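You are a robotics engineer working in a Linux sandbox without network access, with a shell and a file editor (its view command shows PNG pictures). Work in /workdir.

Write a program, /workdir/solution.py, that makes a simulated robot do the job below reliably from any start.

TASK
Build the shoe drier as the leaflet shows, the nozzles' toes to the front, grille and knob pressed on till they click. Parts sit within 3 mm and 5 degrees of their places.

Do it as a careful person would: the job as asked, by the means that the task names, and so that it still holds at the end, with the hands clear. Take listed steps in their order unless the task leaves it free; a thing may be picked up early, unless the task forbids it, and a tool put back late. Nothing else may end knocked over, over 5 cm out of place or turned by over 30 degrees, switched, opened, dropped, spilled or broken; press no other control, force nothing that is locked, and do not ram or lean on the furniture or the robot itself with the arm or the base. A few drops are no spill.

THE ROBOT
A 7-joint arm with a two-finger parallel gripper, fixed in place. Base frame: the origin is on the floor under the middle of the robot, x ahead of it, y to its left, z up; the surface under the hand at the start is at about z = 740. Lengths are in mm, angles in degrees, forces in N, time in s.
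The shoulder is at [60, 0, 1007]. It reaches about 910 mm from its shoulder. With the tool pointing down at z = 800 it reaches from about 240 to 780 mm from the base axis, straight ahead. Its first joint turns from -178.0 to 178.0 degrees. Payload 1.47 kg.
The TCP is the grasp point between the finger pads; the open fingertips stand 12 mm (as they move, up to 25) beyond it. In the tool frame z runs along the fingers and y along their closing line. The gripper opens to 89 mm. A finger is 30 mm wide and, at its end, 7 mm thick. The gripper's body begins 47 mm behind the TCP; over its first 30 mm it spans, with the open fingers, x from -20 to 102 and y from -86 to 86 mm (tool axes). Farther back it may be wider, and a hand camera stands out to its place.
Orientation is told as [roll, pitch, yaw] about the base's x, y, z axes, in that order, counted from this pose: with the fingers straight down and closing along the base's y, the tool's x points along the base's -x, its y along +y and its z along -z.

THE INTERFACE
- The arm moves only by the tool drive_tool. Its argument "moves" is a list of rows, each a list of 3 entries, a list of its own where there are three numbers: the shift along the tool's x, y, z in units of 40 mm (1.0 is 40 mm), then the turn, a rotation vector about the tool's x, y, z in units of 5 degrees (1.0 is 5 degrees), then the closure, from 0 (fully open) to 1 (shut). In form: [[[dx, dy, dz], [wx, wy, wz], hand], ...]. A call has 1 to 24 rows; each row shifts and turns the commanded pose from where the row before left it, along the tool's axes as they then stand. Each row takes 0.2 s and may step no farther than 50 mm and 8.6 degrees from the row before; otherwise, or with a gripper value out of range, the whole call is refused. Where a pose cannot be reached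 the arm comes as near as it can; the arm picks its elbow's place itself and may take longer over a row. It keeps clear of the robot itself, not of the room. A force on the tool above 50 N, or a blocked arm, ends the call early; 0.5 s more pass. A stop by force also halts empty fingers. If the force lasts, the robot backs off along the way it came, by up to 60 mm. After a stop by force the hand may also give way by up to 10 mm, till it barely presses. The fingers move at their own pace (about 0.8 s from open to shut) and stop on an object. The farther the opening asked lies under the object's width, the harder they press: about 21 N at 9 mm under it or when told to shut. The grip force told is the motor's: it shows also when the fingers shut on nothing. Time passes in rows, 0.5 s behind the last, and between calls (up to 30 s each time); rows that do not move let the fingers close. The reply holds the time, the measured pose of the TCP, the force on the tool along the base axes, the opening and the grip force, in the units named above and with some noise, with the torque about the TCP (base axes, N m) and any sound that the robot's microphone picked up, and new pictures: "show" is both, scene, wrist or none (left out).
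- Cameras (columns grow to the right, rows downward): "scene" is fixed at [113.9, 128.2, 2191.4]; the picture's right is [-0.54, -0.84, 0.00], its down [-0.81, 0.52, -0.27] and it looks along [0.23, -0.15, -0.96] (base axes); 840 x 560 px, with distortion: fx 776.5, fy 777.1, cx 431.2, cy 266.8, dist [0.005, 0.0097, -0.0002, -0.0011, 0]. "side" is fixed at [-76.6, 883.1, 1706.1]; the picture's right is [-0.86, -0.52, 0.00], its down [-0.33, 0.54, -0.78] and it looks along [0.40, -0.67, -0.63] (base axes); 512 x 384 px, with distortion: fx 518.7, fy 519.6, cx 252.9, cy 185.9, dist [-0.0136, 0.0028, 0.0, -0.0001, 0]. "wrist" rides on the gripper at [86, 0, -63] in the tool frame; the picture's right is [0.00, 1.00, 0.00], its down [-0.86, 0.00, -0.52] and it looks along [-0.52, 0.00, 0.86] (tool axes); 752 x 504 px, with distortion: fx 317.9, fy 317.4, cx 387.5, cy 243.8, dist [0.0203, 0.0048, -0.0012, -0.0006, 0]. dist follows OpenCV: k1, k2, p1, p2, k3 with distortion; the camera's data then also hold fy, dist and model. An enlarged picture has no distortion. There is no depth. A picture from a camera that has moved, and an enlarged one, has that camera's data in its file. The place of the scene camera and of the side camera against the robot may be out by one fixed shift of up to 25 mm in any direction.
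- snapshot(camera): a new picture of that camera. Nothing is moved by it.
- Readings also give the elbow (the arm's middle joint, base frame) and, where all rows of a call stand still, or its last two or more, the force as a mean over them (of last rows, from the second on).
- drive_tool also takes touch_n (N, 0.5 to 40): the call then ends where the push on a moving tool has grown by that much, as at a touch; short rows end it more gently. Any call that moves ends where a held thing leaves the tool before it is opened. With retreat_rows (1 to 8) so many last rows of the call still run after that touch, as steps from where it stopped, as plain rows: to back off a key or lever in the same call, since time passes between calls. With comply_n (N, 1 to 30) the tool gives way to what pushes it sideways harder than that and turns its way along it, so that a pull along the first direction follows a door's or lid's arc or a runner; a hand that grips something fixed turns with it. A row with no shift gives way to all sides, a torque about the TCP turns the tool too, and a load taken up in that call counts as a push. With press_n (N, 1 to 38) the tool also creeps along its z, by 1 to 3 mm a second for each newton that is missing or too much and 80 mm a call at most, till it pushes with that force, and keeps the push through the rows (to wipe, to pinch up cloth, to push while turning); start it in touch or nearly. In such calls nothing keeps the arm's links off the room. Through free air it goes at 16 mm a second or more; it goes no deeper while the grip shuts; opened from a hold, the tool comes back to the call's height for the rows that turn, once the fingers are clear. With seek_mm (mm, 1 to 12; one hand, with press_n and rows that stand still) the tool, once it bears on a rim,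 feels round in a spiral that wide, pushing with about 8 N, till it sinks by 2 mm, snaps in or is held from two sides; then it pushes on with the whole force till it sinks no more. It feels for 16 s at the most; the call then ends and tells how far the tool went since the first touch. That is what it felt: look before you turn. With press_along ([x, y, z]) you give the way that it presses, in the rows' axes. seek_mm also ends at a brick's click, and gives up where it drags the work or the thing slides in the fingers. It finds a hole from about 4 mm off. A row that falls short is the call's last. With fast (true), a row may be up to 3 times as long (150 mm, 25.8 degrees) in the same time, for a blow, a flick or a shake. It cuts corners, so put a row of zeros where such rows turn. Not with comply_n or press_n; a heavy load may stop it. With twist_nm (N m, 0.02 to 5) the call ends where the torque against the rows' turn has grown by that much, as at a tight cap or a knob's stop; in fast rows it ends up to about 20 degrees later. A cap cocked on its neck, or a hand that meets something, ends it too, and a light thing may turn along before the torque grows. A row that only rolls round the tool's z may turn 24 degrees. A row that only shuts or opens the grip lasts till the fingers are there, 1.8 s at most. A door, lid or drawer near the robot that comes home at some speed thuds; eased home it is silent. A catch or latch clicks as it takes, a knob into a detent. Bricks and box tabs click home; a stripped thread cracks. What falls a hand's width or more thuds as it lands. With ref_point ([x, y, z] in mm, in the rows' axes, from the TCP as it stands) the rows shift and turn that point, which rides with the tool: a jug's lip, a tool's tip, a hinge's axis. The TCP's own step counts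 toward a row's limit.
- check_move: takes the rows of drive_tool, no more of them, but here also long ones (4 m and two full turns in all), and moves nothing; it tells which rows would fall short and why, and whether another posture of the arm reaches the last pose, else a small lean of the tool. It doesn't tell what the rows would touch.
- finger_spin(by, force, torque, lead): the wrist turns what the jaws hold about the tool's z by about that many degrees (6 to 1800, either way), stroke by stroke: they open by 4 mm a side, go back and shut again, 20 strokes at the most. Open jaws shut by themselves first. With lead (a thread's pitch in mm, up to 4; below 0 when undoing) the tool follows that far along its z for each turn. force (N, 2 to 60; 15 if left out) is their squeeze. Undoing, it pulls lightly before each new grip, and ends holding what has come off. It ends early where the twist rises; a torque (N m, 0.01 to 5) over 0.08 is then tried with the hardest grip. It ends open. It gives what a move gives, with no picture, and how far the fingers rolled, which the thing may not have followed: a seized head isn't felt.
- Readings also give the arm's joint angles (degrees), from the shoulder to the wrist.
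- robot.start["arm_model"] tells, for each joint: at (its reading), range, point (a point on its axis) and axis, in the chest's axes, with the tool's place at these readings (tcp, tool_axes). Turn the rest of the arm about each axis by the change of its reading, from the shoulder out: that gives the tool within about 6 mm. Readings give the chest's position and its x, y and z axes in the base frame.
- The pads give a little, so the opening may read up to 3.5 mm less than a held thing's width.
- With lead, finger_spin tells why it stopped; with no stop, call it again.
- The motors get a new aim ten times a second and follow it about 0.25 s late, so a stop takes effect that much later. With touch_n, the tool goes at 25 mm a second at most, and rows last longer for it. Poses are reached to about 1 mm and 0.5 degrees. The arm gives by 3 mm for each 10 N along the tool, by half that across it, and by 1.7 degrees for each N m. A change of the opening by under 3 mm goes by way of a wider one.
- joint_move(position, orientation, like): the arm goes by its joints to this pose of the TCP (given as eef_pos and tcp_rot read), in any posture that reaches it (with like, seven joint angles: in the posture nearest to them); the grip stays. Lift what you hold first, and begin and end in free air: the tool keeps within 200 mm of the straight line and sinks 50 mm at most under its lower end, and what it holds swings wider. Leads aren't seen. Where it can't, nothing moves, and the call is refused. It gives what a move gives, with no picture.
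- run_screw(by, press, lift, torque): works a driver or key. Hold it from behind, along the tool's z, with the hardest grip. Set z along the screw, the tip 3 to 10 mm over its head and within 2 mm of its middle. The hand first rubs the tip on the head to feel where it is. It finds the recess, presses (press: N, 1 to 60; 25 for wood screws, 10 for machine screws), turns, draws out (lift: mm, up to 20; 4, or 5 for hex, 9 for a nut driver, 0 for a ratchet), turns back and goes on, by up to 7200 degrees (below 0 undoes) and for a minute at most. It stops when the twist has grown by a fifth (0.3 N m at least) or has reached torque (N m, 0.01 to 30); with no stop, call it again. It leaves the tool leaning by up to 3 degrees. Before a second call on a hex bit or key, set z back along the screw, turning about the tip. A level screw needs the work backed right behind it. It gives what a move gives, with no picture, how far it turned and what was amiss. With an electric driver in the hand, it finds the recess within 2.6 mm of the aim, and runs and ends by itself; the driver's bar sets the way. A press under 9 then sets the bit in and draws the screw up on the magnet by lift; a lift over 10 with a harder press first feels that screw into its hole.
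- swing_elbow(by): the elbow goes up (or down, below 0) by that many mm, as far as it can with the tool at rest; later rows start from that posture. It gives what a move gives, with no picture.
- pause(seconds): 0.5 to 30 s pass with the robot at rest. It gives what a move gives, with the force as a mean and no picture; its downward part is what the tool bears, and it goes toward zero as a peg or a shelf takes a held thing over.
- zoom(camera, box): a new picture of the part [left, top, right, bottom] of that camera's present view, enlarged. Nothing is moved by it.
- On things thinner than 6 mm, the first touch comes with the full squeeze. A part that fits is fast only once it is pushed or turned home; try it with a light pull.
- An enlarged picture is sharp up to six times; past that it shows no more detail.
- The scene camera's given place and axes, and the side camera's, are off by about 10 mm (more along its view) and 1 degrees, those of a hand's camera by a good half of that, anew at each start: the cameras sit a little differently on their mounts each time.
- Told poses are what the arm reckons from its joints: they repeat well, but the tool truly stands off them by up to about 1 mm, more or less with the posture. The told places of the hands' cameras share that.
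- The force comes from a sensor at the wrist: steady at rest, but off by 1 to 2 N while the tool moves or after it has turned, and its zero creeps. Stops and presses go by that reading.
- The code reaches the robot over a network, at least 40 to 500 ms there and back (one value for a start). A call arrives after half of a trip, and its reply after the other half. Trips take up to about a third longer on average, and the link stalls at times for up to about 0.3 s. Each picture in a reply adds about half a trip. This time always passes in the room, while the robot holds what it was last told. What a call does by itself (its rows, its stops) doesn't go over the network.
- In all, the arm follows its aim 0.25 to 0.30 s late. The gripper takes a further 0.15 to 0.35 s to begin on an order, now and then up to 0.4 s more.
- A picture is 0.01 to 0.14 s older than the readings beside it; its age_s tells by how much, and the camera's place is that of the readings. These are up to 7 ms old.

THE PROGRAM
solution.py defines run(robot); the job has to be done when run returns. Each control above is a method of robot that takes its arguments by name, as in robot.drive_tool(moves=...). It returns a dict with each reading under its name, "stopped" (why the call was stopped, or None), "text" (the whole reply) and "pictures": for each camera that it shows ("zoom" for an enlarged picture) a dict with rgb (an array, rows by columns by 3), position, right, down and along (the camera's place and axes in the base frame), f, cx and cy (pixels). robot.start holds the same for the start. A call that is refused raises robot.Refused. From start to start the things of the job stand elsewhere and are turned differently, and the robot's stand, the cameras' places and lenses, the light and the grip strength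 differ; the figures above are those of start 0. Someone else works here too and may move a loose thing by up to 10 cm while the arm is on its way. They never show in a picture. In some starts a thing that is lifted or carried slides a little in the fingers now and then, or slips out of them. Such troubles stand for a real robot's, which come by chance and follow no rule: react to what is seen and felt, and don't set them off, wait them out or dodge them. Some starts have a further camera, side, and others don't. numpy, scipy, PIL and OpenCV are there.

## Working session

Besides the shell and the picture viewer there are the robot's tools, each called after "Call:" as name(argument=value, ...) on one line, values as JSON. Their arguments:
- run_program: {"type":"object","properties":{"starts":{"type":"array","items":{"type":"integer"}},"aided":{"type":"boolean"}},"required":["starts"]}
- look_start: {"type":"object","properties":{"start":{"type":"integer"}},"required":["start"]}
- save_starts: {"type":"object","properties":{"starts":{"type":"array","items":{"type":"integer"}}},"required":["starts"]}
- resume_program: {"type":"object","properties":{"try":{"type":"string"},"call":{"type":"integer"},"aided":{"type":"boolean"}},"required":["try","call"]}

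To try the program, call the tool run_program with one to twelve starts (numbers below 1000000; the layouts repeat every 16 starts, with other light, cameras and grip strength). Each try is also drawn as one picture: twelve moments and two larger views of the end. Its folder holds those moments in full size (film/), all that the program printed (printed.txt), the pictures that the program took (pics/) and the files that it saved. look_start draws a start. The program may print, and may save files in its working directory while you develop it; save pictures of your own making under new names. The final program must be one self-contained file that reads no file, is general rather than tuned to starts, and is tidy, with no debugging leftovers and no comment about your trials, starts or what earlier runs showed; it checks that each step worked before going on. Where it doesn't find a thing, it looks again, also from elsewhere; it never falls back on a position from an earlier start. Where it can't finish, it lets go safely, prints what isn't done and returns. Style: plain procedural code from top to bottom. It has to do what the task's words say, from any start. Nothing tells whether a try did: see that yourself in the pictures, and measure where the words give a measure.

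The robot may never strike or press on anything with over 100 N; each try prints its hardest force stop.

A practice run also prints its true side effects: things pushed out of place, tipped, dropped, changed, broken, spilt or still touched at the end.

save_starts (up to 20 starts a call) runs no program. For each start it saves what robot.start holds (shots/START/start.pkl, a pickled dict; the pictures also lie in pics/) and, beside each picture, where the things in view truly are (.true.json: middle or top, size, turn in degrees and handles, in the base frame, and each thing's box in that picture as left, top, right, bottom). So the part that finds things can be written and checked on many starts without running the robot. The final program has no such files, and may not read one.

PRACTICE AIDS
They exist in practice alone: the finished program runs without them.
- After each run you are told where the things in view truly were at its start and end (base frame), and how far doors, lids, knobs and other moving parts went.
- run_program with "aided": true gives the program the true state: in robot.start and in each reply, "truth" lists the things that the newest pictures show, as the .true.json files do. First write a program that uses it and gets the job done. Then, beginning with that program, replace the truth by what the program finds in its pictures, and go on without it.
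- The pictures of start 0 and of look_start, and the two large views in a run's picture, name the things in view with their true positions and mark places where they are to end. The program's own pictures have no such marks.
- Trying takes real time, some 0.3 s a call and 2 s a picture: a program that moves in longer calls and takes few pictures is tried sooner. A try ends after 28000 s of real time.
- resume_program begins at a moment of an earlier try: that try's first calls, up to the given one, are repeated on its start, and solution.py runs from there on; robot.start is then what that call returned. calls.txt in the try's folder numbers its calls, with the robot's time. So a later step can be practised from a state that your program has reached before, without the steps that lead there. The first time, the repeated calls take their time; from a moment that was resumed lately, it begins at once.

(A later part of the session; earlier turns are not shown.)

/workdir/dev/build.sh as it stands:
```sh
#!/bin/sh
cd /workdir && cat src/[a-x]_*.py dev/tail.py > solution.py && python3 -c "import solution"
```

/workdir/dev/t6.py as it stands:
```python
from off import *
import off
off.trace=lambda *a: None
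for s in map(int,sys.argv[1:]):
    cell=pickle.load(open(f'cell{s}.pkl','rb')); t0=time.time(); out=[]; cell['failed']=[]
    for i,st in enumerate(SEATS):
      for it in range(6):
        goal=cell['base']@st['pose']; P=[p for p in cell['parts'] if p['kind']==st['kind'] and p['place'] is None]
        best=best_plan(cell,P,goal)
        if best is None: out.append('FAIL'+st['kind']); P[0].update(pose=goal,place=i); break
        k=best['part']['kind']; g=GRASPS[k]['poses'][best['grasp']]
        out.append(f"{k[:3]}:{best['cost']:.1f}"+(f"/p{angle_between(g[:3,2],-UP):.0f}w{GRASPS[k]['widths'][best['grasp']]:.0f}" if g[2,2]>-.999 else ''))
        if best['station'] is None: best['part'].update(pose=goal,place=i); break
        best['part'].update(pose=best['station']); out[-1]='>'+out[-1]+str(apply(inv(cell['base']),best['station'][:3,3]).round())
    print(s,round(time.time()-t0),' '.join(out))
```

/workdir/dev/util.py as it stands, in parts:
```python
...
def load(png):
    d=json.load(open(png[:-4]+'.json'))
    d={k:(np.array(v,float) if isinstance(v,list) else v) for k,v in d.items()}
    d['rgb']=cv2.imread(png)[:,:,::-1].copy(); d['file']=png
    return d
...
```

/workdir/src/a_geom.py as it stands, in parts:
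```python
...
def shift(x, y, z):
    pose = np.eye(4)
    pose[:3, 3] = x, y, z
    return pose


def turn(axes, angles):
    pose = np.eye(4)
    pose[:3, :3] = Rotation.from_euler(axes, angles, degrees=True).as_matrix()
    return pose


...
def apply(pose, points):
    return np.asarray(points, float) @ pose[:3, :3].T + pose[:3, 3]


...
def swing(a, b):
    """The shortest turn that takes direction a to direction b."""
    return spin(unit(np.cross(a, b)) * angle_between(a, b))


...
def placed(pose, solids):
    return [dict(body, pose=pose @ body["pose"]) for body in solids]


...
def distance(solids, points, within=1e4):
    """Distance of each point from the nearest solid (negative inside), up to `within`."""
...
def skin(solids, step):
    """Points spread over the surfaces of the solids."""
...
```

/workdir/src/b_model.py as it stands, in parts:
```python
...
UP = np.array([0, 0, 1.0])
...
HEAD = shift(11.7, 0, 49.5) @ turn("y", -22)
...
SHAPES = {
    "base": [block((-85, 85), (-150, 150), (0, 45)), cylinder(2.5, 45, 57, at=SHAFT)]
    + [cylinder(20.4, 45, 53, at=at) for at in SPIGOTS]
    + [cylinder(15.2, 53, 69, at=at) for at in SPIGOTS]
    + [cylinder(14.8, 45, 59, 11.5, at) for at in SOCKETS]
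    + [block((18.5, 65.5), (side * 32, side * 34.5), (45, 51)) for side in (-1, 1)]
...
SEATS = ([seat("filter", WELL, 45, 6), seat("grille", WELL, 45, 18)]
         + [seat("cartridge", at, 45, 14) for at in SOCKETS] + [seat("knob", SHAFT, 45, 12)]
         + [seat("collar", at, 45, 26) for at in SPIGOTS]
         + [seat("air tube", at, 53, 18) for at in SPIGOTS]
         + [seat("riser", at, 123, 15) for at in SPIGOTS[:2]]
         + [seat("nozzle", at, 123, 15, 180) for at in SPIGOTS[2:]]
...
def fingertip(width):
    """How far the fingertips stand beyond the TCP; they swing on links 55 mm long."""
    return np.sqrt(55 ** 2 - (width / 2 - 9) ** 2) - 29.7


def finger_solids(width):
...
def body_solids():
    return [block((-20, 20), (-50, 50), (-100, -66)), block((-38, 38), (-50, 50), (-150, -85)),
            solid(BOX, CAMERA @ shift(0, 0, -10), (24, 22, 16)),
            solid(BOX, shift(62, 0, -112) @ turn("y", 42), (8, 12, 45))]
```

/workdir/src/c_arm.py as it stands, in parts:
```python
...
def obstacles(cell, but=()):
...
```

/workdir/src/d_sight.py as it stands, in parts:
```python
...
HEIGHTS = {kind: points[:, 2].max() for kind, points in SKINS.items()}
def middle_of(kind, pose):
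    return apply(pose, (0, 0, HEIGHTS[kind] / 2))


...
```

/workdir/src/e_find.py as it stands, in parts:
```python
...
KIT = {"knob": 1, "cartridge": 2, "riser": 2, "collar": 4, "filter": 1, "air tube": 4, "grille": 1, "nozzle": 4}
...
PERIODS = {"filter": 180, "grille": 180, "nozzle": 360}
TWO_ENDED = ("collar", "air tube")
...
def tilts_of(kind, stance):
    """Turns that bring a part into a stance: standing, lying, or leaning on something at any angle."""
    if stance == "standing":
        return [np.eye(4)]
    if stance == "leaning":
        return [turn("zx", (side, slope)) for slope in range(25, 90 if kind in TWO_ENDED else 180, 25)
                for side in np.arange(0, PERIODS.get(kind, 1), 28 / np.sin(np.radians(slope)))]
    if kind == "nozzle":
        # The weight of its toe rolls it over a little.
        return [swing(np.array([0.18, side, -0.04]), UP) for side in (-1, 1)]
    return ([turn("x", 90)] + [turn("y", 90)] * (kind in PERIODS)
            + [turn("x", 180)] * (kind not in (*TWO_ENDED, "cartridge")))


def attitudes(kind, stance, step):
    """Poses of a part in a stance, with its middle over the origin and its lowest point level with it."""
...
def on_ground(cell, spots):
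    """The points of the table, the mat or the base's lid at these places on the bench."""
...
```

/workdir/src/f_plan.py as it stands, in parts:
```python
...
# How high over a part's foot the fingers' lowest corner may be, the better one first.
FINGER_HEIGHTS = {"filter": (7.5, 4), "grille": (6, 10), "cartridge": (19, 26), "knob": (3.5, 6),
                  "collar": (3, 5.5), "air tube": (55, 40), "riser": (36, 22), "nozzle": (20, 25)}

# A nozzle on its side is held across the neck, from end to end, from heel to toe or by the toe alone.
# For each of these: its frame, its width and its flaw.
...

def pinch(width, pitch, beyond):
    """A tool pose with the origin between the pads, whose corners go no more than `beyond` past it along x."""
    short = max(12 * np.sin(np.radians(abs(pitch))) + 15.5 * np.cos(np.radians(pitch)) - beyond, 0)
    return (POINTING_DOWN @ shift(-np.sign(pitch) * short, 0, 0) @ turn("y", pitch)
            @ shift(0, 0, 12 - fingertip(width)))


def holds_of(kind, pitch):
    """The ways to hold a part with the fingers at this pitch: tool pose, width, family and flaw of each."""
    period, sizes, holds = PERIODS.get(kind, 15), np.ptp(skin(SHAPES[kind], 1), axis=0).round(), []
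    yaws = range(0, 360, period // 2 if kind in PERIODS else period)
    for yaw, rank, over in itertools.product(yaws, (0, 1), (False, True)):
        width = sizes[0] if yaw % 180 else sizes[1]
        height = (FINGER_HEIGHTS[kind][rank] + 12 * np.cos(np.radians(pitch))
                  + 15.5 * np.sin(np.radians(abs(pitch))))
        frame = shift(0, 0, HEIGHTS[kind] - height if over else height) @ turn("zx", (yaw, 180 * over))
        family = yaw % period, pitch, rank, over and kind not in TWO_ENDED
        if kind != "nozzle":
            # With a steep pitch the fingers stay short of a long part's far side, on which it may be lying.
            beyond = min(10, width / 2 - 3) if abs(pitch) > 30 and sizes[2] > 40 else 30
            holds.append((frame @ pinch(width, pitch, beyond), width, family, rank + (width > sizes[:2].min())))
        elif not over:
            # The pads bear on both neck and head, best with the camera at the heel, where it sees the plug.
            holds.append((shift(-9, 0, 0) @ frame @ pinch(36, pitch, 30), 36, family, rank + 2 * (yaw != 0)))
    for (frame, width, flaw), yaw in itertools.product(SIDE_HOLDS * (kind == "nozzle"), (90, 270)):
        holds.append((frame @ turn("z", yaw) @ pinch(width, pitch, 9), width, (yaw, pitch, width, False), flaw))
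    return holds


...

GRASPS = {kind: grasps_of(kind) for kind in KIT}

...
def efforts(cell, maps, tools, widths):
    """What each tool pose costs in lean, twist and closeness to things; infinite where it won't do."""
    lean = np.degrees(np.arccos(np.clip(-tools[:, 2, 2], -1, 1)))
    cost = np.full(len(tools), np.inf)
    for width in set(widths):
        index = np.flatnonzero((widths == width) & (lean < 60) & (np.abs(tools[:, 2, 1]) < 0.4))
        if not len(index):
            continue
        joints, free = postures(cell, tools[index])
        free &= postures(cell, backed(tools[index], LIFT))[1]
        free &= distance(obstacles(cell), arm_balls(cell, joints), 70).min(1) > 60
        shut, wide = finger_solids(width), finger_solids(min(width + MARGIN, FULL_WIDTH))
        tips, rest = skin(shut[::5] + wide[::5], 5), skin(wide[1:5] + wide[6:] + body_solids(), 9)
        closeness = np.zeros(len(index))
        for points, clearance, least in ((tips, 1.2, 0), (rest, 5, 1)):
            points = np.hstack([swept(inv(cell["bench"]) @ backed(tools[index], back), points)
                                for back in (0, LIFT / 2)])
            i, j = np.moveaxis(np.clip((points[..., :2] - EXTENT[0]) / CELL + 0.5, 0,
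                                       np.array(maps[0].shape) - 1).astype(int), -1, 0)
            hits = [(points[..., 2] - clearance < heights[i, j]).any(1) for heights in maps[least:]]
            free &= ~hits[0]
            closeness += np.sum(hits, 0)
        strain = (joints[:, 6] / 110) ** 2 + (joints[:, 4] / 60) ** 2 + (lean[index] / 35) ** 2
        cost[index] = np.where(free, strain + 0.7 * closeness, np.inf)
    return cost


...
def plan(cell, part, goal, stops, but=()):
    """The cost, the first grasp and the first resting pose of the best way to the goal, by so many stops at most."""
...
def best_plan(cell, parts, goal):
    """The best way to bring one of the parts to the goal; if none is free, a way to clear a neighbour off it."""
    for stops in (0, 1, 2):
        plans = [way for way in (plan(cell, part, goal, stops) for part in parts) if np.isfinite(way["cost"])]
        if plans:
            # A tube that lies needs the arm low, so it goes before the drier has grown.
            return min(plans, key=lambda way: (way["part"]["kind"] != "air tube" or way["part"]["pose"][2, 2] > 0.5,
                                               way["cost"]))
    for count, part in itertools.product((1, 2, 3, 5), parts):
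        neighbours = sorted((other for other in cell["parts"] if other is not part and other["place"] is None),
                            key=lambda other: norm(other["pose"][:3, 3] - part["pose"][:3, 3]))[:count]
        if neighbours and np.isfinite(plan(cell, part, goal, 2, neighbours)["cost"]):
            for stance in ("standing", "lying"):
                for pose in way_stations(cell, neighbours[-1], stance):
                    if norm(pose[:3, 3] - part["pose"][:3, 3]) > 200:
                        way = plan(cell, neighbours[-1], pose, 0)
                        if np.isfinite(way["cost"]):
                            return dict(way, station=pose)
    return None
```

View /workdir/dev/o1.png

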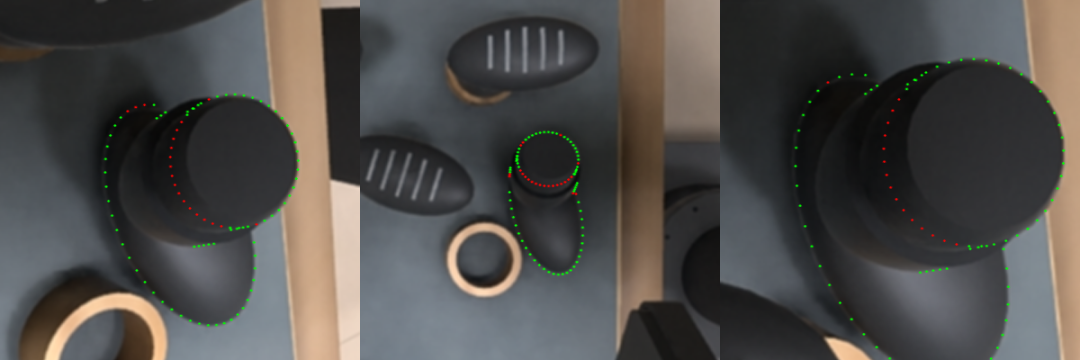

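```bash
cd /workdir && python - <<'E'
p='src/e_find.py'; s=open(p).read()
s=s.replace('''        # The weight of its toe rolls it over a little.
        return [swing(np.array([0.18, side, -0.04]), UP) for side in (-1, 1)]
''','''        # It rests on either side, rolled a little by the weight of its toe, or on its ribs.
        return [swing(np.array(up), UP) for up in ((0.18, -1, -0.04), (0.18, 1, -0.04), (0.4, 0, -0.92))]
''')
open(p,'w').write(s)
p='src/f_plan.py'; s=open(p).read()
s=s.replace("(np.abs(tools[:, 2, 1]) < 0.4))","(np.abs(tools[:, 2, 1]) < 0.5))")
open(p,'w').write(s)
E
cd dev; export OMP_NUM_THREADS=1; cat > t25.py <<'E'
from off import *
for kind in KIT:
    G=GRASPS[kind]; pts=skin(SHAPES[kind],1.5); out={}
    for pose,w in zip(G['poses'],G['widths']):
        d=distance(placed(pose,finger_solids(w)+body_solids()),pts,5).min()
        if d<-1: out.setdefault((w,round(d)),[]).append(pose[:3,2].round(1).tolist())
    print(kind,len(G['poses']),{k:(len(v),v[:3]) for k,v in out.items()})
E
python t25.py &
cat > t26.py <<'E'
# random dropped poses at the stage where the part is due
import off
from off import *
off.trace=lambda *a: None
rng=np.random.default_rng(int(sys.argv[1])); N=int(sys.argv[2]); kinds=sys.argv[3:] or list(KIT)
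for it in range(N):
    s=rng.integers(16); cell=pickle.load(open(f'cell{s}.pkl','rb')); cell['failed']=[]; cell['held']=None
    kind=kinds[rng.integers(len(kinds))]; place=rng.choice([i for i,st in enumerate(SEATS) if st['kind']==kind])
    for i in range(place):
        P=[p for p in cell['parts'] if p['kind']==SEATS[i]['kind'] and p['place'] is None]; min(P,key=lambda p:p['pose'][2,2]).update(pose=cell['base']@SEATS[i]['pose'],place=i)
    P=[p for p in cell['parts'] if p['kind']==kind and p['place'] is None]; part=P[rng.integers(len(P))]
    goal=cell['base']@SEATS[place]['pose']; a=apply(inv(cell['bench']),part['pose'][:3,3])[:2]; b=SEATS[place]['pose'][:2,3]
    A=attitudes(kind,'lying',5)
    while True:
        spot=a+rng.uniform(0,1)**2*(b-a)+rng.normal(size=2)*35
        pose=shift(*on_ground(cell,spot[None])[0])@A[rng.integers(len(A))]
        if spot[0]>-235 and distance(obstacles(cell,[part]),apply(pose,skin(SHAPES[kind],3)),5).min()>-0.9: break
    part['pose']=pose; t0=time.time(); out=[]
    pickle.dump((cell,part,goal),open(f'/tmp/drop_{sys.argv[1]}_{it}.pkl','wb'))
    for k in range(7):
        w=best_plan(cell,[part],goal)
        if w is None: out.append('FAIL'); break
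        out.append(('' if w['part'] is part else 'other:')+f"{w['cost']:.0f}w{GRASPS[w['part']['kind']]['widths'][w['grasp']]:.0f}")
        if w['station'] is None: break
        w['part']['pose']=w['station']
    print(it,'L',s,kind,place,apply(inv(cell['bench']),middle_of(kind,pose)).round(),pose[2,:3].round(1),round(time.time()-t0),' '.join(out),flush=True)
E
timeout 560 python t26.py 1 40 nozzle; wait
```

```text
knob 1440 {}
cartridge 1440 {}
riser 1440 {}
collar 1440 {}
filter 240 {}
air tube 1440 {}
grille 240 {}
nozzle 180 {(np.int64(63), -6): (2, [[-1.0, 0.0, -0.0], [-1.0, 0.0, -0.0]]), (np.int64(63), -4): (4, [[-1.0, 0.2, -0.0], [-1.0, -0.2, -0.0], [-1.0, -0.2, -0.0]]), (np.int64(63), -2): (4, [[-0.9, 0.4, -0.0], [-0.9, -0.4, -0.0], [-0.9, -0.4, -0.0]]), (np.int64(75), -2): (4, [[0.1, 0.9, -0.3], [0.1, -0.9, -0.3], [0.1, -0.9, -0.3]])}
0 L 7 nozzle 17 [-182. -186.   23.] [ 0.4  0.  -0.9] 10 25w36 13w75 1w36
1 L 13 nozzle 16 [-112. -195.   23.] [ 0.4  0.  -0.9] 33 FAIL
2 L 13 nozzle 18 [  27. -377.   18.] [ 0.2 -1.  -0. ] 11 21w63 14w75 0w36
3 L 1 nozzle 17 [ -16. -287.   23.] [ 0.4  0.  -0.9] 10 23w36 13w75 0w36
4 L 15 nozzle 18 [-121. -275.   23.] [ 0.4  0.  -0.9] 10 25w36 14w75 0w36
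5 L 13 nozzle 16 [-190. -159.   18.] [ 0.2 -1.  -0. ] 2 14w75 0w36
6 L 4 nozzle 16 [-184. -203.   18.] [ 0.2 -1.  -0. ] 10 20w63 13w75 0w36
7 L 5 nozzle 17 [ -62. -201.   18.] [ 0.2 -1.  -0. ] 10 21w36 13w75 0w36
8 L 12 nozzle 17 [ -63. -281.   18.] [ 0.2  1.  -0. ] 10 22w75 12w75 0w36
9 L 4 nozzle 15 [-105. -253.   18.] [ 0.2  1.  -0. ] 10 22w75 12w75 1w36
10 L 6 nozzle 17 [  -8. -272.   18.] [ 0.2  1.  -0. ] 10 21w63 13w75 1w36
11 L 0 nozzle 15 [  73. -263.   18.] [ 0.2 -1.  -0. ] 11 18w36 12w75 0w36
12 L 3 nozzle 17 [ -97. -192.   23.] [ 0.4  0.  -0.9] 36 FAIL
13 L 7 nozzle 18 [ -60. -207.   23.] [ 0.4  0.  -0.9] 0 FAIL
14 L 12 nozzle 16 [ -75. -188.   18.] [ 0.2 -1.  -0. ] 19 other:4w36 25w25 14w75 0w36
15 L 0 nozzle 18 [ -68. -310.   18.] [ 0.2 -1.  -0. ] 11 20w63 12w75 0w36
16 L 7 nozzle 18 [-201. -261.   23.] [ 0.4  0.  -0.9] 9 27w36 13w75 0w36
17 L 12 nozzle 18 [ 110. -205.   23.] [ 0.4  0.  -0.9] 9 23w36 13w75 0w36
18 L 14 nozzle 16 [-164. -157.   18.] [ 0.2 -1.  -0. ] 2 16w75 0w36
19 L 9 nozzle 18 [ -86. -210.   18.] [ 0.2 -1.  -0. ] 9 23w36 15w75 0w36
20 L 2 nozzle 15 [-125.  -23.   18.] [ 0.2 -1.  -0. ] 9 22w25 12w75 0w36
21 L 2 nozzle 17 [  11. -279.   18.] [ 0.2  1.  -0. ] 9 21w63 14w75 2w36
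22 L 12 nozzle 18 [ -65. -205.   23.] [ 0.4  0.  -0.9] 6 FAIL
23 L 1 nozzle 16 [-173. -288.   18.] [ 0.2 -1.  -0. ] 7 22w36 13w75 0w36
24 L 15 nozzle 16 [ -33. -275.   23.] [ 0.4  0.  -0.9] 7 27w36 15w75 1w36
25 L 10 nozzle 18 [ -21. -269.   18.] [ 0.2 -1.  -0. ] 7 22w25 13w75 0w36
26 L 15 nozzle 17 [-172. -164.   18.] [ 0.2  1.  -0. ] 7 20w36 13w75 1w36
27 L 10 nozzle 17 [  18. -274.   23.] [ 0.4  0.  -0.9] 25 FAIL
28 L 4 nozzle 16 [ -66. -370.   18.] [ 0.2  1.  -0. ] 8 21w25 12w75 0w36
29 L 6 nozzle 18 [-191. -356.   18.] [ 0.2 -1.  -0. ] 2 14w75 0w36
30 L 6 nozzle 18 [-208. -239.   18.] [ 0.2 -1.  -0. ] 8 21w63 14w75 0w36
31 L 10 nozzle 15 [  30. -306.   23.] [ 0.4  0.  -0.9] 19 other:4w36 22w36 13w75 1w36
32 L 2 nozzle 18 [  33. -235.   18.] [ 0.2  1.  -0. ] 8 23w75 14w75 1w36
33 L 13 nozzle 17 [ -70. -259.   18.] [ 0.2  1.  -0. ] 8 25w25 13w75 1w36
34 L 15 nozzle 18 [   8. -137.   63.] [ 0.2 -1.  -0. ] 0 FAIL
35 L 0 nozzle 17 [ -51. -374.   18.] [ 0.2 -1.  -0. ] 8 20w63 12w75 0w36
36 L 9 nozzle 15 [ -74. -221.   18.] [ 0.2  1.  -0. ] 8 22w36 12w75 1w36
37 L 13 nozzle 15 [ -52. -292.   18.] [ 0.2  1.  -0. ] 8 22w25 12w75 1w36
38 L 8 nozzle 15 [-112. -181.   23.] [ 0.4  0.  -0.9] 25 FAIL
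39 L 15 nozzle 16 [ -99. -184.   18.] [ 0.2 -1.  -0. ] 14 other:5w36 23w63 13w75 1w36
```

```bash
cd /workdir && python - <<'E'
p='src/f_plan.py'; s=open(p).read()
old=s[s.index("# A nozzle on its side is held"):s.index("def pinch")]
new='''# A nozzle that has fallen over is held across the neck, from end to end, from heel to toe or by the toe alone.
# For each of these: its frame, its width, the step between its yaws and its flaw.
SIDE_HOLDS = ((shift(0, 0, 11) @ turn("x", 180), 36, 30, 1), (shift(-6, 0, 31.5) @ turn("y", -90), 63, 180, 2),
              (HEAD @ shift(0, 0, -2), 75, 180, 3), (HEAD @ shift(22, 0, 0) @ turn("y", 90), 23, 180, 3))


'''
s=s.replace(old,new)
s=s.replace('''    for (frame, width, flaw), yaw in itertools.product(SIDE_HOLDS * (kind == "nozzle"), (90, 270)):
        holds.append((frame @ turn("z", yaw) @ pinch(width, pitch, 9), width, (yaw, pitch, width, False), flaw))
''','''    for frame, width, step, flaw in SIDE_HOLDS if kind == "nozzle" else ():
        holds += [(frame @ turn("z", yaw) @ pinch(width, pitch, 9), width, (yaw, pitch, width, False), flaw)
                  for yaw in range(90, 450, step)]
''')
s=s.replace("for stops in (0, 1, 2):","for stops in (0, 1, 3):").replace("plan(cell, part, goal, 2, neighbours)","plan(cell, part, goal, 3, neighbours)")
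open(p,'w').write(s)
E
cd dev; export OMP_NUM_THREADS=1; (timeout 570 python t26.py 1 40 nozzle > a.txt &) ; timeout 570 python t26.py 2 140 filter grille cartridge knob collar "air tube" riser > b.txt; grep -c . a.txt b.txt; grep "FAIL\|0.9\]" a.txt;  grep "FAIL" b.txt
```

```text
a.txt:40
b.txt:100
0 L 7 nozzle 17 [-182. -186.   23.] [ 0.4  0.  -0.9] 12 25w36 13w75 1w36
1 L 13 nozzle 16 [-112. -195.   23.] [ 0.4  0.  -0.9] 22 27w36 21w36 13w75 1w36
3 L 1 nozzle 17 [ -16. -287.   23.] [ 0.4  0.  -0.9] 11 23w36 13w75 0w36
4 L 15 nozzle 18 [-121. -275.   23.] [ 0.4  0.  -0.9] 11 25w36 15w75 1w36
10 L 6 nozzle 17 [  -8. -272.   18.] [ 0.2  1.  -0. ] 1 FAIL
12 L 3 nozzle 17 [ -97. -192.   23.] [ 0.4  0.  -0.9] 20 29w36 23w36 13w75 1w36
13 L 7 nozzle 18 [ -60. -207.   23.] [ 0.4  0.  -0.9] 11 26w36 14w75 0w36
16 L 7 nozzle 18 [-201. -261.   23.] [ 0.4  0.  -0.9] 11 25w36 14w75 0w36
17 L 12 nozzle 18 [ 110. -205.   23.] [ 0.4  0.  -0.9] 10 23w36 13w75 0w36
22 L 12 nozzle 18 [ -65. -205.   23.] [ 0.4  0.  -0.9] 12 24w36 13w75 0w36
24 L 15 nozzle 16 [ -33. -275.   23.] [ 0.4  0.  -0.9] 12 27w36 15w75 1w36
27 L 10 nozzle 17 [  18. -274.   23.] [ 0.4  0.  -0.9] 21 25w36 20w36 12w75 1w36
31 L 10 nozzle 15 [  30. -306.   23.] [ 0.4  0.  -0.9] 20 26w36 21w36 12w75 1w36
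34 L 15 nozzle 18 [   8. -137.   63.] [ 0.2 -1.  -0. ] 1 FAIL
38 L 8 nozzle 15 [-112. -181.   23.] [ 0.4  0.  -0.9] 21 27w36 21w36 12w75 1w36
3 L 7 knob 4 [-74.  -8.  60.] [0. 1. 0.] 21 FAIL
6 L 13 cartridge 2 [-43. -18.  55.] [0. 1. 0.] 2 FAIL
9 L 12 knob 4 [-176.  -46.   15.] [0. 1. 0.] 18 FAIL
12 L 4 filter 0 [-178.  183.   20.] [-1.  0.  0.] 12 FAIL
15 L 8 filter 0 [  6. 185.  20.] [-1.  0.  0.] 13 FAIL
16 L 3 knob 4 [-115. -122.   15.] [0. 1. 0.] 17 FAIL
20 L 2 knob 4 [-74.  18.  60.] [0. 1. 0.] 18 FAIL
21 L 11 knob 4 [-127.    9.   15.] [0. 1. 0.] 19 FAIL
32 L 8 filter 0 [-36. 184.  20.] [-1.  0.  0.] 17 FAIL
37 L 6 filter 0 [-194.  174.   20.] [-1.  0.  0.] 16 FAIL
42 L 2 knob 4 [-74.  14.  60.] [0. 1. 0.] 18 FAIL
43 L 13 filter 0 [-141.  157.   20.] [-1.  0.  0.] 18 FAIL
52 L 2 knob 4 [-159.   38.   15.] [0. 1. 0.] 21 FAIL
55 L 15 filter 0 [-94. 217.  20.] [-1.  0.  0.] 19 FAIL
56 L 7 filter 0 [-71. 214.  20.] [-1.  0.  0.] 20 FAIL
58 L 10 knob 4 [-111.    1.   15.] [0. 1. 0.] 3 FAIL
64 L 14 knob 4 [-143.  -17.   15.] [0. 1. 0.] 20 FAIL
65 L 3 knob 4 [-132.  -42.   15.] [0. 1. 0.] 2 FAIL
71 L 2 riser 14 [ -12. -184.   18.] [0. 1. 0.] 3 FAIL
74 L 10 knob 4 [-174.   20.   15.] [0. 1. 0.] 21 FAIL
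76 L 8 riser 13 [  36. -173.   18.] [0. 1. 0.] 2 FAIL
77 L 10 knob 4 [-153.  -25.   15.] [0. 1. 0.] 20 FAIL
81 L 10 cartridge 3 [ -83. -225.   10.] [0. 1. 0.] 3 FAIL
82 L 2 knob 4 [-101.    0.   15.] [0. 1. 0.] 3 FAIL
87 L 13 knob 4 [-186.   32.   15.] [0. 1. 0.] 21 FAIL
90 L 6 filter 0 [-143.  226.   20.] [-1.  0.  0.] 18 FAIL
95 L 15 knob 4 [-154.  -26.   15.] [0. 1. 0.] 19 FAIL
99 L 11 grille 1 [-116.   55.   38.] [0. 1. 0.] 1 FAIL
```

```bash
cd /workdir && python - <<'E'
p='src/f_plan.py'; s=open(p).read()
old=s[s.index("def holds_of"):s.index("GRASPS = ")]
new='''def upright_holds(kind, pitch):
    """The ways to hold a part from its top or its foot: tool pose, width, family and flaw of each."""
    period, sizes, holds = PERIODS.get(kind, 15), np.ptp(skin(SHAPES[kind], 1), axis=0).round(), []
    yaws = range(0, 360, period // 2 if kind in PERIODS else period)
    for yaw, rank, over in itertools.product(yaws, (0, 1), (False, True)):
        width, depth = sizes[:2] if yaw % 180 else sizes[1::-1]
        height = (FINGER_HEIGHTS[kind][rank] + 12 * np.cos(np.radians(pitch))
                  + 15.5 * np.sin(np.radians(abs(pitch))))
        frame = shift(0, 0, HEIGHTS[kind] - height if over else height) @ turn("zx", (yaw, 180 * over))
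        family = yaw % period, pitch, rank, over and kind not in TWO_ENDED
        if kind != "nozzle":
            # With a steep pitch the fingers stay short of the part's far side, on which it may be lying.
            beyond = min(depth / 2 - 2.7, 10 if sizes[2] > 40 else 30) if abs(pitch) > 30 else 30
            holds.append((frame @ pinch(width, pitch, beyond), width, family, rank + (width > depth)))
        elif not over:
            # The pads bear on both neck and head, best with the camera at the heel, where it sees the plug.
            holds.append((shift(-9, 0, 0) @ frame @ pinch(36, pitch, 30), 36, family, rank + 2 * (yaw != 0)))
    return holds


def fallen_holds(kind, pitch):
    """Further ways to hold a part, for when it has fallen over."""
    return [(frame @ turn("z", yaw) @ pinch(width, pitch, 8.5), width, (yaw, pitch, 2 + rank, False), flaw)
            for rank, (frame, width, step, flaw) in enumerate(SIDE_HOLDS[kind]) for yaw in range(90, 450, step)]


def grasps_of(kind):
    """Tool poses in a part's frame. Those of one family hold the part alike."""
    pitches = [0] + [side * pitch for pitch in (12, 24, 35, 45, 55, 70, 90) for side in (-1, 1)]
    holds = [hold for pitch in pitches for hold in upright_holds(kind, pitch) + fallen_holds(kind, pitch)]
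    poses, widths, families, flaws = map(np.array, zip(*holds))
    return {"poses": poses, "widths": widths, "flaws": flaws + np.abs(families[:, 1]) / 45,
            "families": np.unique(families, axis=0, return_inverse=True)[1].ravel()}


'''
s=s.replace(old,new)
old=s[s.index("# A nozzle that has fallen over is held"):s.index("def pinch")]
new='''# A fallen part can be held from end to end; a nozzle also across its neck, from heel to toe or by the toe alone.
# For each such hold: its frame, its width, the step between its yaws and its flaw.
SIDE_HOLDS = {kind: [(turn("z", side) @ shift(0, 0, HEIGHTS[kind] / 2) @ turn("y", 90), round(HEIGHTS[kind]), 180, 4)
                     for side in range(0, 360 if kind in PERIODS else 1, 90)] for kind in KIT}
SIDE_HOLDS["nozzle"] = ([(shift(0, 0, 11) @ turn("x", 180), 36, 30, 1), (HEAD @ shift(0, 0, -2), 75, 180, 3)]
                        + [(frame @ turn("zx", (90, side)), width, 180, 4) for side in (-90, 90)
                           for frame, width in ((shift(-6, 0, 31.5), 63), (HEAD @ shift(22, 0, 0), 25))])


'''
s=s.replace(old,new).replace('"knob": (3.5, 6)','"knob": (3.5, 2.5)')
open(p,'w').write(s)
E
cd dev; export OMP_NUM_THREADS=1; python t25.py; python - <<'E'
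from off import *
G=GRASPS['nozzle']; pts=skin(SHAPES['nozzle'],1)
for pose,w in zip(G['poses'],G['widths']):
    if w in (63,25) and pose[1,2]>0 and pose[2,1]>0:
        q=apply(inv(pose),pts); m=(abs(q[:,0])<15)&(q[:,2]<fingertip(w))&(q[:,2]>fingertip(w)-40)
        print(w,pose[:3,2].round(2),q[m,1].min().round(1),q[m,1].max().round(1))
E
```

```text
knob 1470 {}
cartridge 1470 {}
riser 1470 {}
collar 1470 {}
filter 360 {}
air tube 1470 {}
grille 360 {}
nozzle 390 {(np.int64(63), -2): (4, [[-0.2, -1.0, -0.0], [-0.2, 1.0, -0.0], [-0.2, -1.0, -0.0]]), (np.int64(25), -3): (4, [[0.2, -1.0, 0.1], [0.2, 1.0, 0.1], [0.2, -1.0, 0.1]]), (np.int64(63), -3): (20, [[-0.4, -0.9, -0.0], [-0.4, 0.9, -0.0], [-0.4, -0.9, -0.0]]), (np.int64(25), -5): (8, [[0.4, -0.9, 0.2], [0.4, 0.9, 0.2], [0.4, -0.9, 0.2]]), (np.int64(25), -8): (8, [[0.7, -0.7, 0.3], [0.7, 0.7, 0.3], [0.7, -0.7, 0.3]]), (np.int64(75), -2): (4, [[0.1, 0.9, -0.3], [0.1, -0.9, -0.3], [0.1, -0.9, -0.3]]), (np.int64(25), -9): (4, [[0.9, -0.3, 0.4], [0.9, 0.3, 0.4], [0.9, -0.3, 0.4]]), (np.int64(63), -4): (4, [[-1.0, -0.0, -0.0], [-1.0, 0.0, 0.0], [-1.0, -0.0, -0.0]]), (np.int64(25), -12): (4, [[0.9, -0.0, 0.4], [0.9, 0.0, 0.4], [0.9, -0.0, 0.4]])}
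63 [ 0.  1. -0.] -28.5 31.4
25 [ 0.  1. -0.] -13.3 13.3
63 [ 0.21  0.98 -0.  ] -28.5 27.6
25 [0.19 0.98 0.08] -23.2 13.5
63 [-0.21  0.98 -0.  ] -28.5 34.5
25 [-0.19  0.98 -0.08] -12.3 12.3
63 [ 0.41  0.91 -0.  ] -28.5 27.8
25 [0.38 0.91 0.15] -33.0 13.5
63 [-0.41  0.91 -0.  ] -28.5 35.2
25 [-0.38  0.91 -0.15] -12.3 12.3
63 [ 0.57  0.82 -0.  ] -28.5 28.4
25 [0.53 0.82 0.21] -35.4 13.5
63 [-0.57  0.82  0.  ] -28.5 35.8
25 [-0.53  0.82 -0.21] -12.5 12.5
63 [ 0.71  0.71 -0.  ] -28.5 28.3
25 [0.66 0.71 0.26] -44.1 13.5
63 [-0.71  0.71  0.  ] -28.5 36.4
25 [-0.66  0.71 -0.26] -12.5 12.5
63 [ 0.82  0.57 -0.  ] -28.5 27.8
25 [0.76 0.57 0.31] -44.4 13.5
63 [-0.82  0.57  0.  ] -28.5 36.8
25 [-0.76  0.57 -0.31] -12.1 12.1
63 [ 0.94  0.34 -0.  ] -28.5 27.3
25 [0.87 0.34 0.35] -44.4 13.5
63 [-0.94  0.34  0.  ] -28.5 36.9
25 [-0.87  0.34 -0.35] -12.0 12.0
63 [ 1.  0. -0.] -28.5 28.4
25 [0.93 0.   0.37] -34.3 13.5
63 [-1.  0.  0.] -28.5 36.0
25 [-0.93  0.   -0.37] -12.5 12.5
```

```bash
cd /workdir && python - <<'E'
p='src/f_plan.py'; s=open(p).read()
old=s[s.index("def fallen_holds"):s.index("def grasps_of")]
new='''def fallen_holds(kind, pitch):
    """Further ways to hold a part that has fallen over, as far as they keep the fingers out of it."""
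    holds = [(frame @ turn("z", yaw) @ pinch(width, pitch, 8.5), width, (yaw, pitch, 2 + rank, False), flaw)
             for rank, (frame, width, step, flaw) in enumerate(SIDE_HOLDS[kind]) for yaw in range(90, 450, step)]
    points = skin(SHAPES[kind], 4)
    return [hold for hold in holds if distance(placed(hold[0], finger_solids(hold[1])), points, 1).min() > -2.5]


'''
s=s.replace(old,new).replace("(shift(-6, 0, 31.5), 63)","(shift(-6, 0, 31.5), 63)")
open(p,'w').write(s)
E
cd dev; export OMP_NUM_THREADS=1; time python -c "import off"; (timeout 560 python t26.py 1 40 nozzle > a.txt &) ; timeout 560 python t26.py 2 140 filter grille cartridge knob collar "air tube" riser > b.txt; grep -c . a.txt b.txt; grep "FAIL" a.txt;  grep "FAIL" b.txt; grep "knob\|filter" b.txt | head -20
```

```text
a.txt:40
b.txt:140
14 L 12 nozzle 16 [ -75. -188.   18.] [ 0.2 -1.  -0. ] 2 FAIL
34 L 15 nozzle 18 [   8. -137.   63.] [ 0.2 -1.  -0. ] 1 FAIL
6 L 13 cartridge 2 [-43. -18.  55.] [0. 1. 0.] 2 FAIL
58 L 10 knob 4 [-111.    1.   15.] [0. 1. 0.] 3 FAIL
81 L 10 cartridge 3 [ -83. -225.   10.] [0. 1. 0.] 3 FAIL
82 L 2 knob 4 [-101.    0.   15.] [0. 1. 0.] 2 FAIL
125 L 13 collar 6 [-1. 38. 72.] [0. 1. 0.] 3 FAIL
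126 L 5 knob 4 [-104.  -56.   15.] [0. 1. 0.] 3 FAIL
128 L 8 knob 4 [-128.   24.   15.] [0. 1. 0.] 3 FAIL
3 L 7 knob 4 [-74.  -8.  60.] [0. 1. 0.] 6 20w30 10w30
9 L 12 knob 4 [-176.  -46.   15.] [0. 1. 0.] 6 15w30 9w30
12 L 4 filter 0 [-178.  183.   20.] [-1.  0.  0.] 6 15w18 6w61
15 L 8 filter 0 [  6. 185.  20.] [-1.  0.  0.] 6 18w18 6w61
16 L 3 knob 4 [-115. -122.   15.] [0. 1. 0.] 6 14w30 10w30
20 L 2 knob 4 [-74.  18.  60.] [0. 1. 0.] 6 17w30 10w30
21 L 11 knob 4 [-127.    9.   15.] [0. 1. 0.] 0 12w30
24 L 10 filter 0 [-100.  377.    9.] [ 0.  0. -1.] 5 16w39 8w39
32 L 8 filter 0 [-36. 184.  20.] [-1.  0.  0.] 5 16w61 6w61
35 L 0 filter 0 [-109.  196.   31.] [0. 1. 0.] 1 12w39 1w39
37 L 6 filter 0 [-194.  174.   20.] [-1.  0.  0.] 0 6w61
42 L 2 knob 4 [-74.  14.  60.] [0. 1. 0.] 0 12w30
43 L 13 filter 0 [-141.  157.   20.] [-1.  0.  0.] 6 17w18 8w61
52 L 2 knob 4 [-159.   38.   15.] [0. 1. 0.] 0 11w30
54 L 7 filter 0 [-142.  304.   31.] [0. 1. 0.] 7 13w39 7w39
55 L 15 filter 0 [-94. 217.  20.] [-1.  0.  0.] 7 16w61 8w61
56 L 7 filter 0 [-71. 214.  20.] [-1.  0.  0.] 7 15w61 6w61
57 L 14 filter 0 [-102.  289.    9.] [ 0.  0. -1.] 6 23w61 7w61
58 L 10 knob 4 [-111.    1.   15.] [0. 1. 0.] 3 FAIL
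63 L 12 filter 0 [-10. 218.   9.] [ 0.  0. -1.] 6 17w39 7w39
real	0m1.876s
user	0m1.770s
sys	0m0.100s
```

```bash
cd /workdir && sh dev/build.sh && cd dev && (OMP_NUM_THREADS=1 python t6.py 0 1 2 3 4 5 6 7 > a.txt & OMP_NUM_THREADS=1 python t6.py 8 9 10 11 12 13 14 15 > b.txt; wait); cat a.txt b.txt | sed 's/ [a-z]*:[01]\.[0-9] / /g; s/ [a-z]*:[01]\.[0-9] / /g' | cut -c1-330
```

```text
0 17 gri:3.6 col:1.5 col:3.6/p12w54 col:3.6/p24w54 air:7.5/p45w36 ris:0.0 ris:0.5/p12w36 noz:0.2
1 18 fil:2.2/p12w61 gri:3.2 col:1.6 col:3.8/p24w54 col:5.2/p12w54 air:0.5/p12w36 noz:0.1 noz:0.1
2 37 >air:0.8/p12w36[-140. -140.    0.] fil:6.4/p45w61 gri:3.3 car:1.9/p12w21 col:3.9/p24w54 col:5.8/p35w54 air:0.1 noz:0.1 noz:1.8/p12w36 >noz:22.8/p90w63[ -6. 257.  19.] >noz:12.0/p49w75[-160.  230.    0.] noz:0.0
3 16 gri:4.2/p12w76 col:1.5 col:2.4/p12w54 air:0.0 ris:6.3/p55w36 noz:1.0
4 17 gri:3.1 col:1.5 col:2.3/p12w54 col:2.4 air:7.6/p55w36 ris:0.0 noz:0.1 noz:0.2
5 17 gri:3.6 col:1.5 col:2.6/p12w54 air:0.2 noz:0.2 noz:0.2
6 17 gri:3.4 col:1.4 air:0.0 air:0.7/p12w36 ris:6.8/p55w36 noz:2.4/p12w36
7 19 gri:3.7 col:1.4 col:2.2/p12w54 col:4.0/p24w54 air:1.5/p24w36 >ris:11.2/p125w36[-188.  214.   18.] ris:4.9/p55w36 noz:0.6/p12w36 noz:1.1
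8 18 fil:1.2/p12w39 gri:3.4 col:1.4 col:2.5/p12w54 air:0.0 noz:0.1 noz:0.1
9 18 gri:3.5 col:1.4 air:0.0 ris:0.0 noz:0.1 noz:0.2
10 17 gri:3.6 col:1.4 air:0.0 ris:0.5/p12w36 ris:6.1/p55w36 noz:0.2
11 16 gri:3.4 col:1.4 col:2.4 air:5.5/p45w36 air:6.1/p55w36 ris:0.0 noz:1.1
12 22 gri:3.4 col:1.4 air:0.0 air:0.5/p12w36 air:0.5/p12w36 >ris:11.4/p90w36[-107.  242.   18.] ris:6.2/p55w36 noz:0.1
13 16 gri:3.4 car:0.7/p12w21 col:1.6 col:3.8/p24w54 air:0.0 noz:0.1 noz:0.1
14 16 gri:3.6 col:1.4 col:2.0/p12w54 col:2.4/p12w54 col:2.8/p12w54 air:7.9/p125w36 ris:0.5/p12w36 ris:0.5/p12w36 noz:0.2
15 16 fil:5.4/p24w39 gri:3.3 col:1.4 col:6.6/p24w54 air:6.7/p35w36 ris:0.1 noz:0.1 noz:0.1
```

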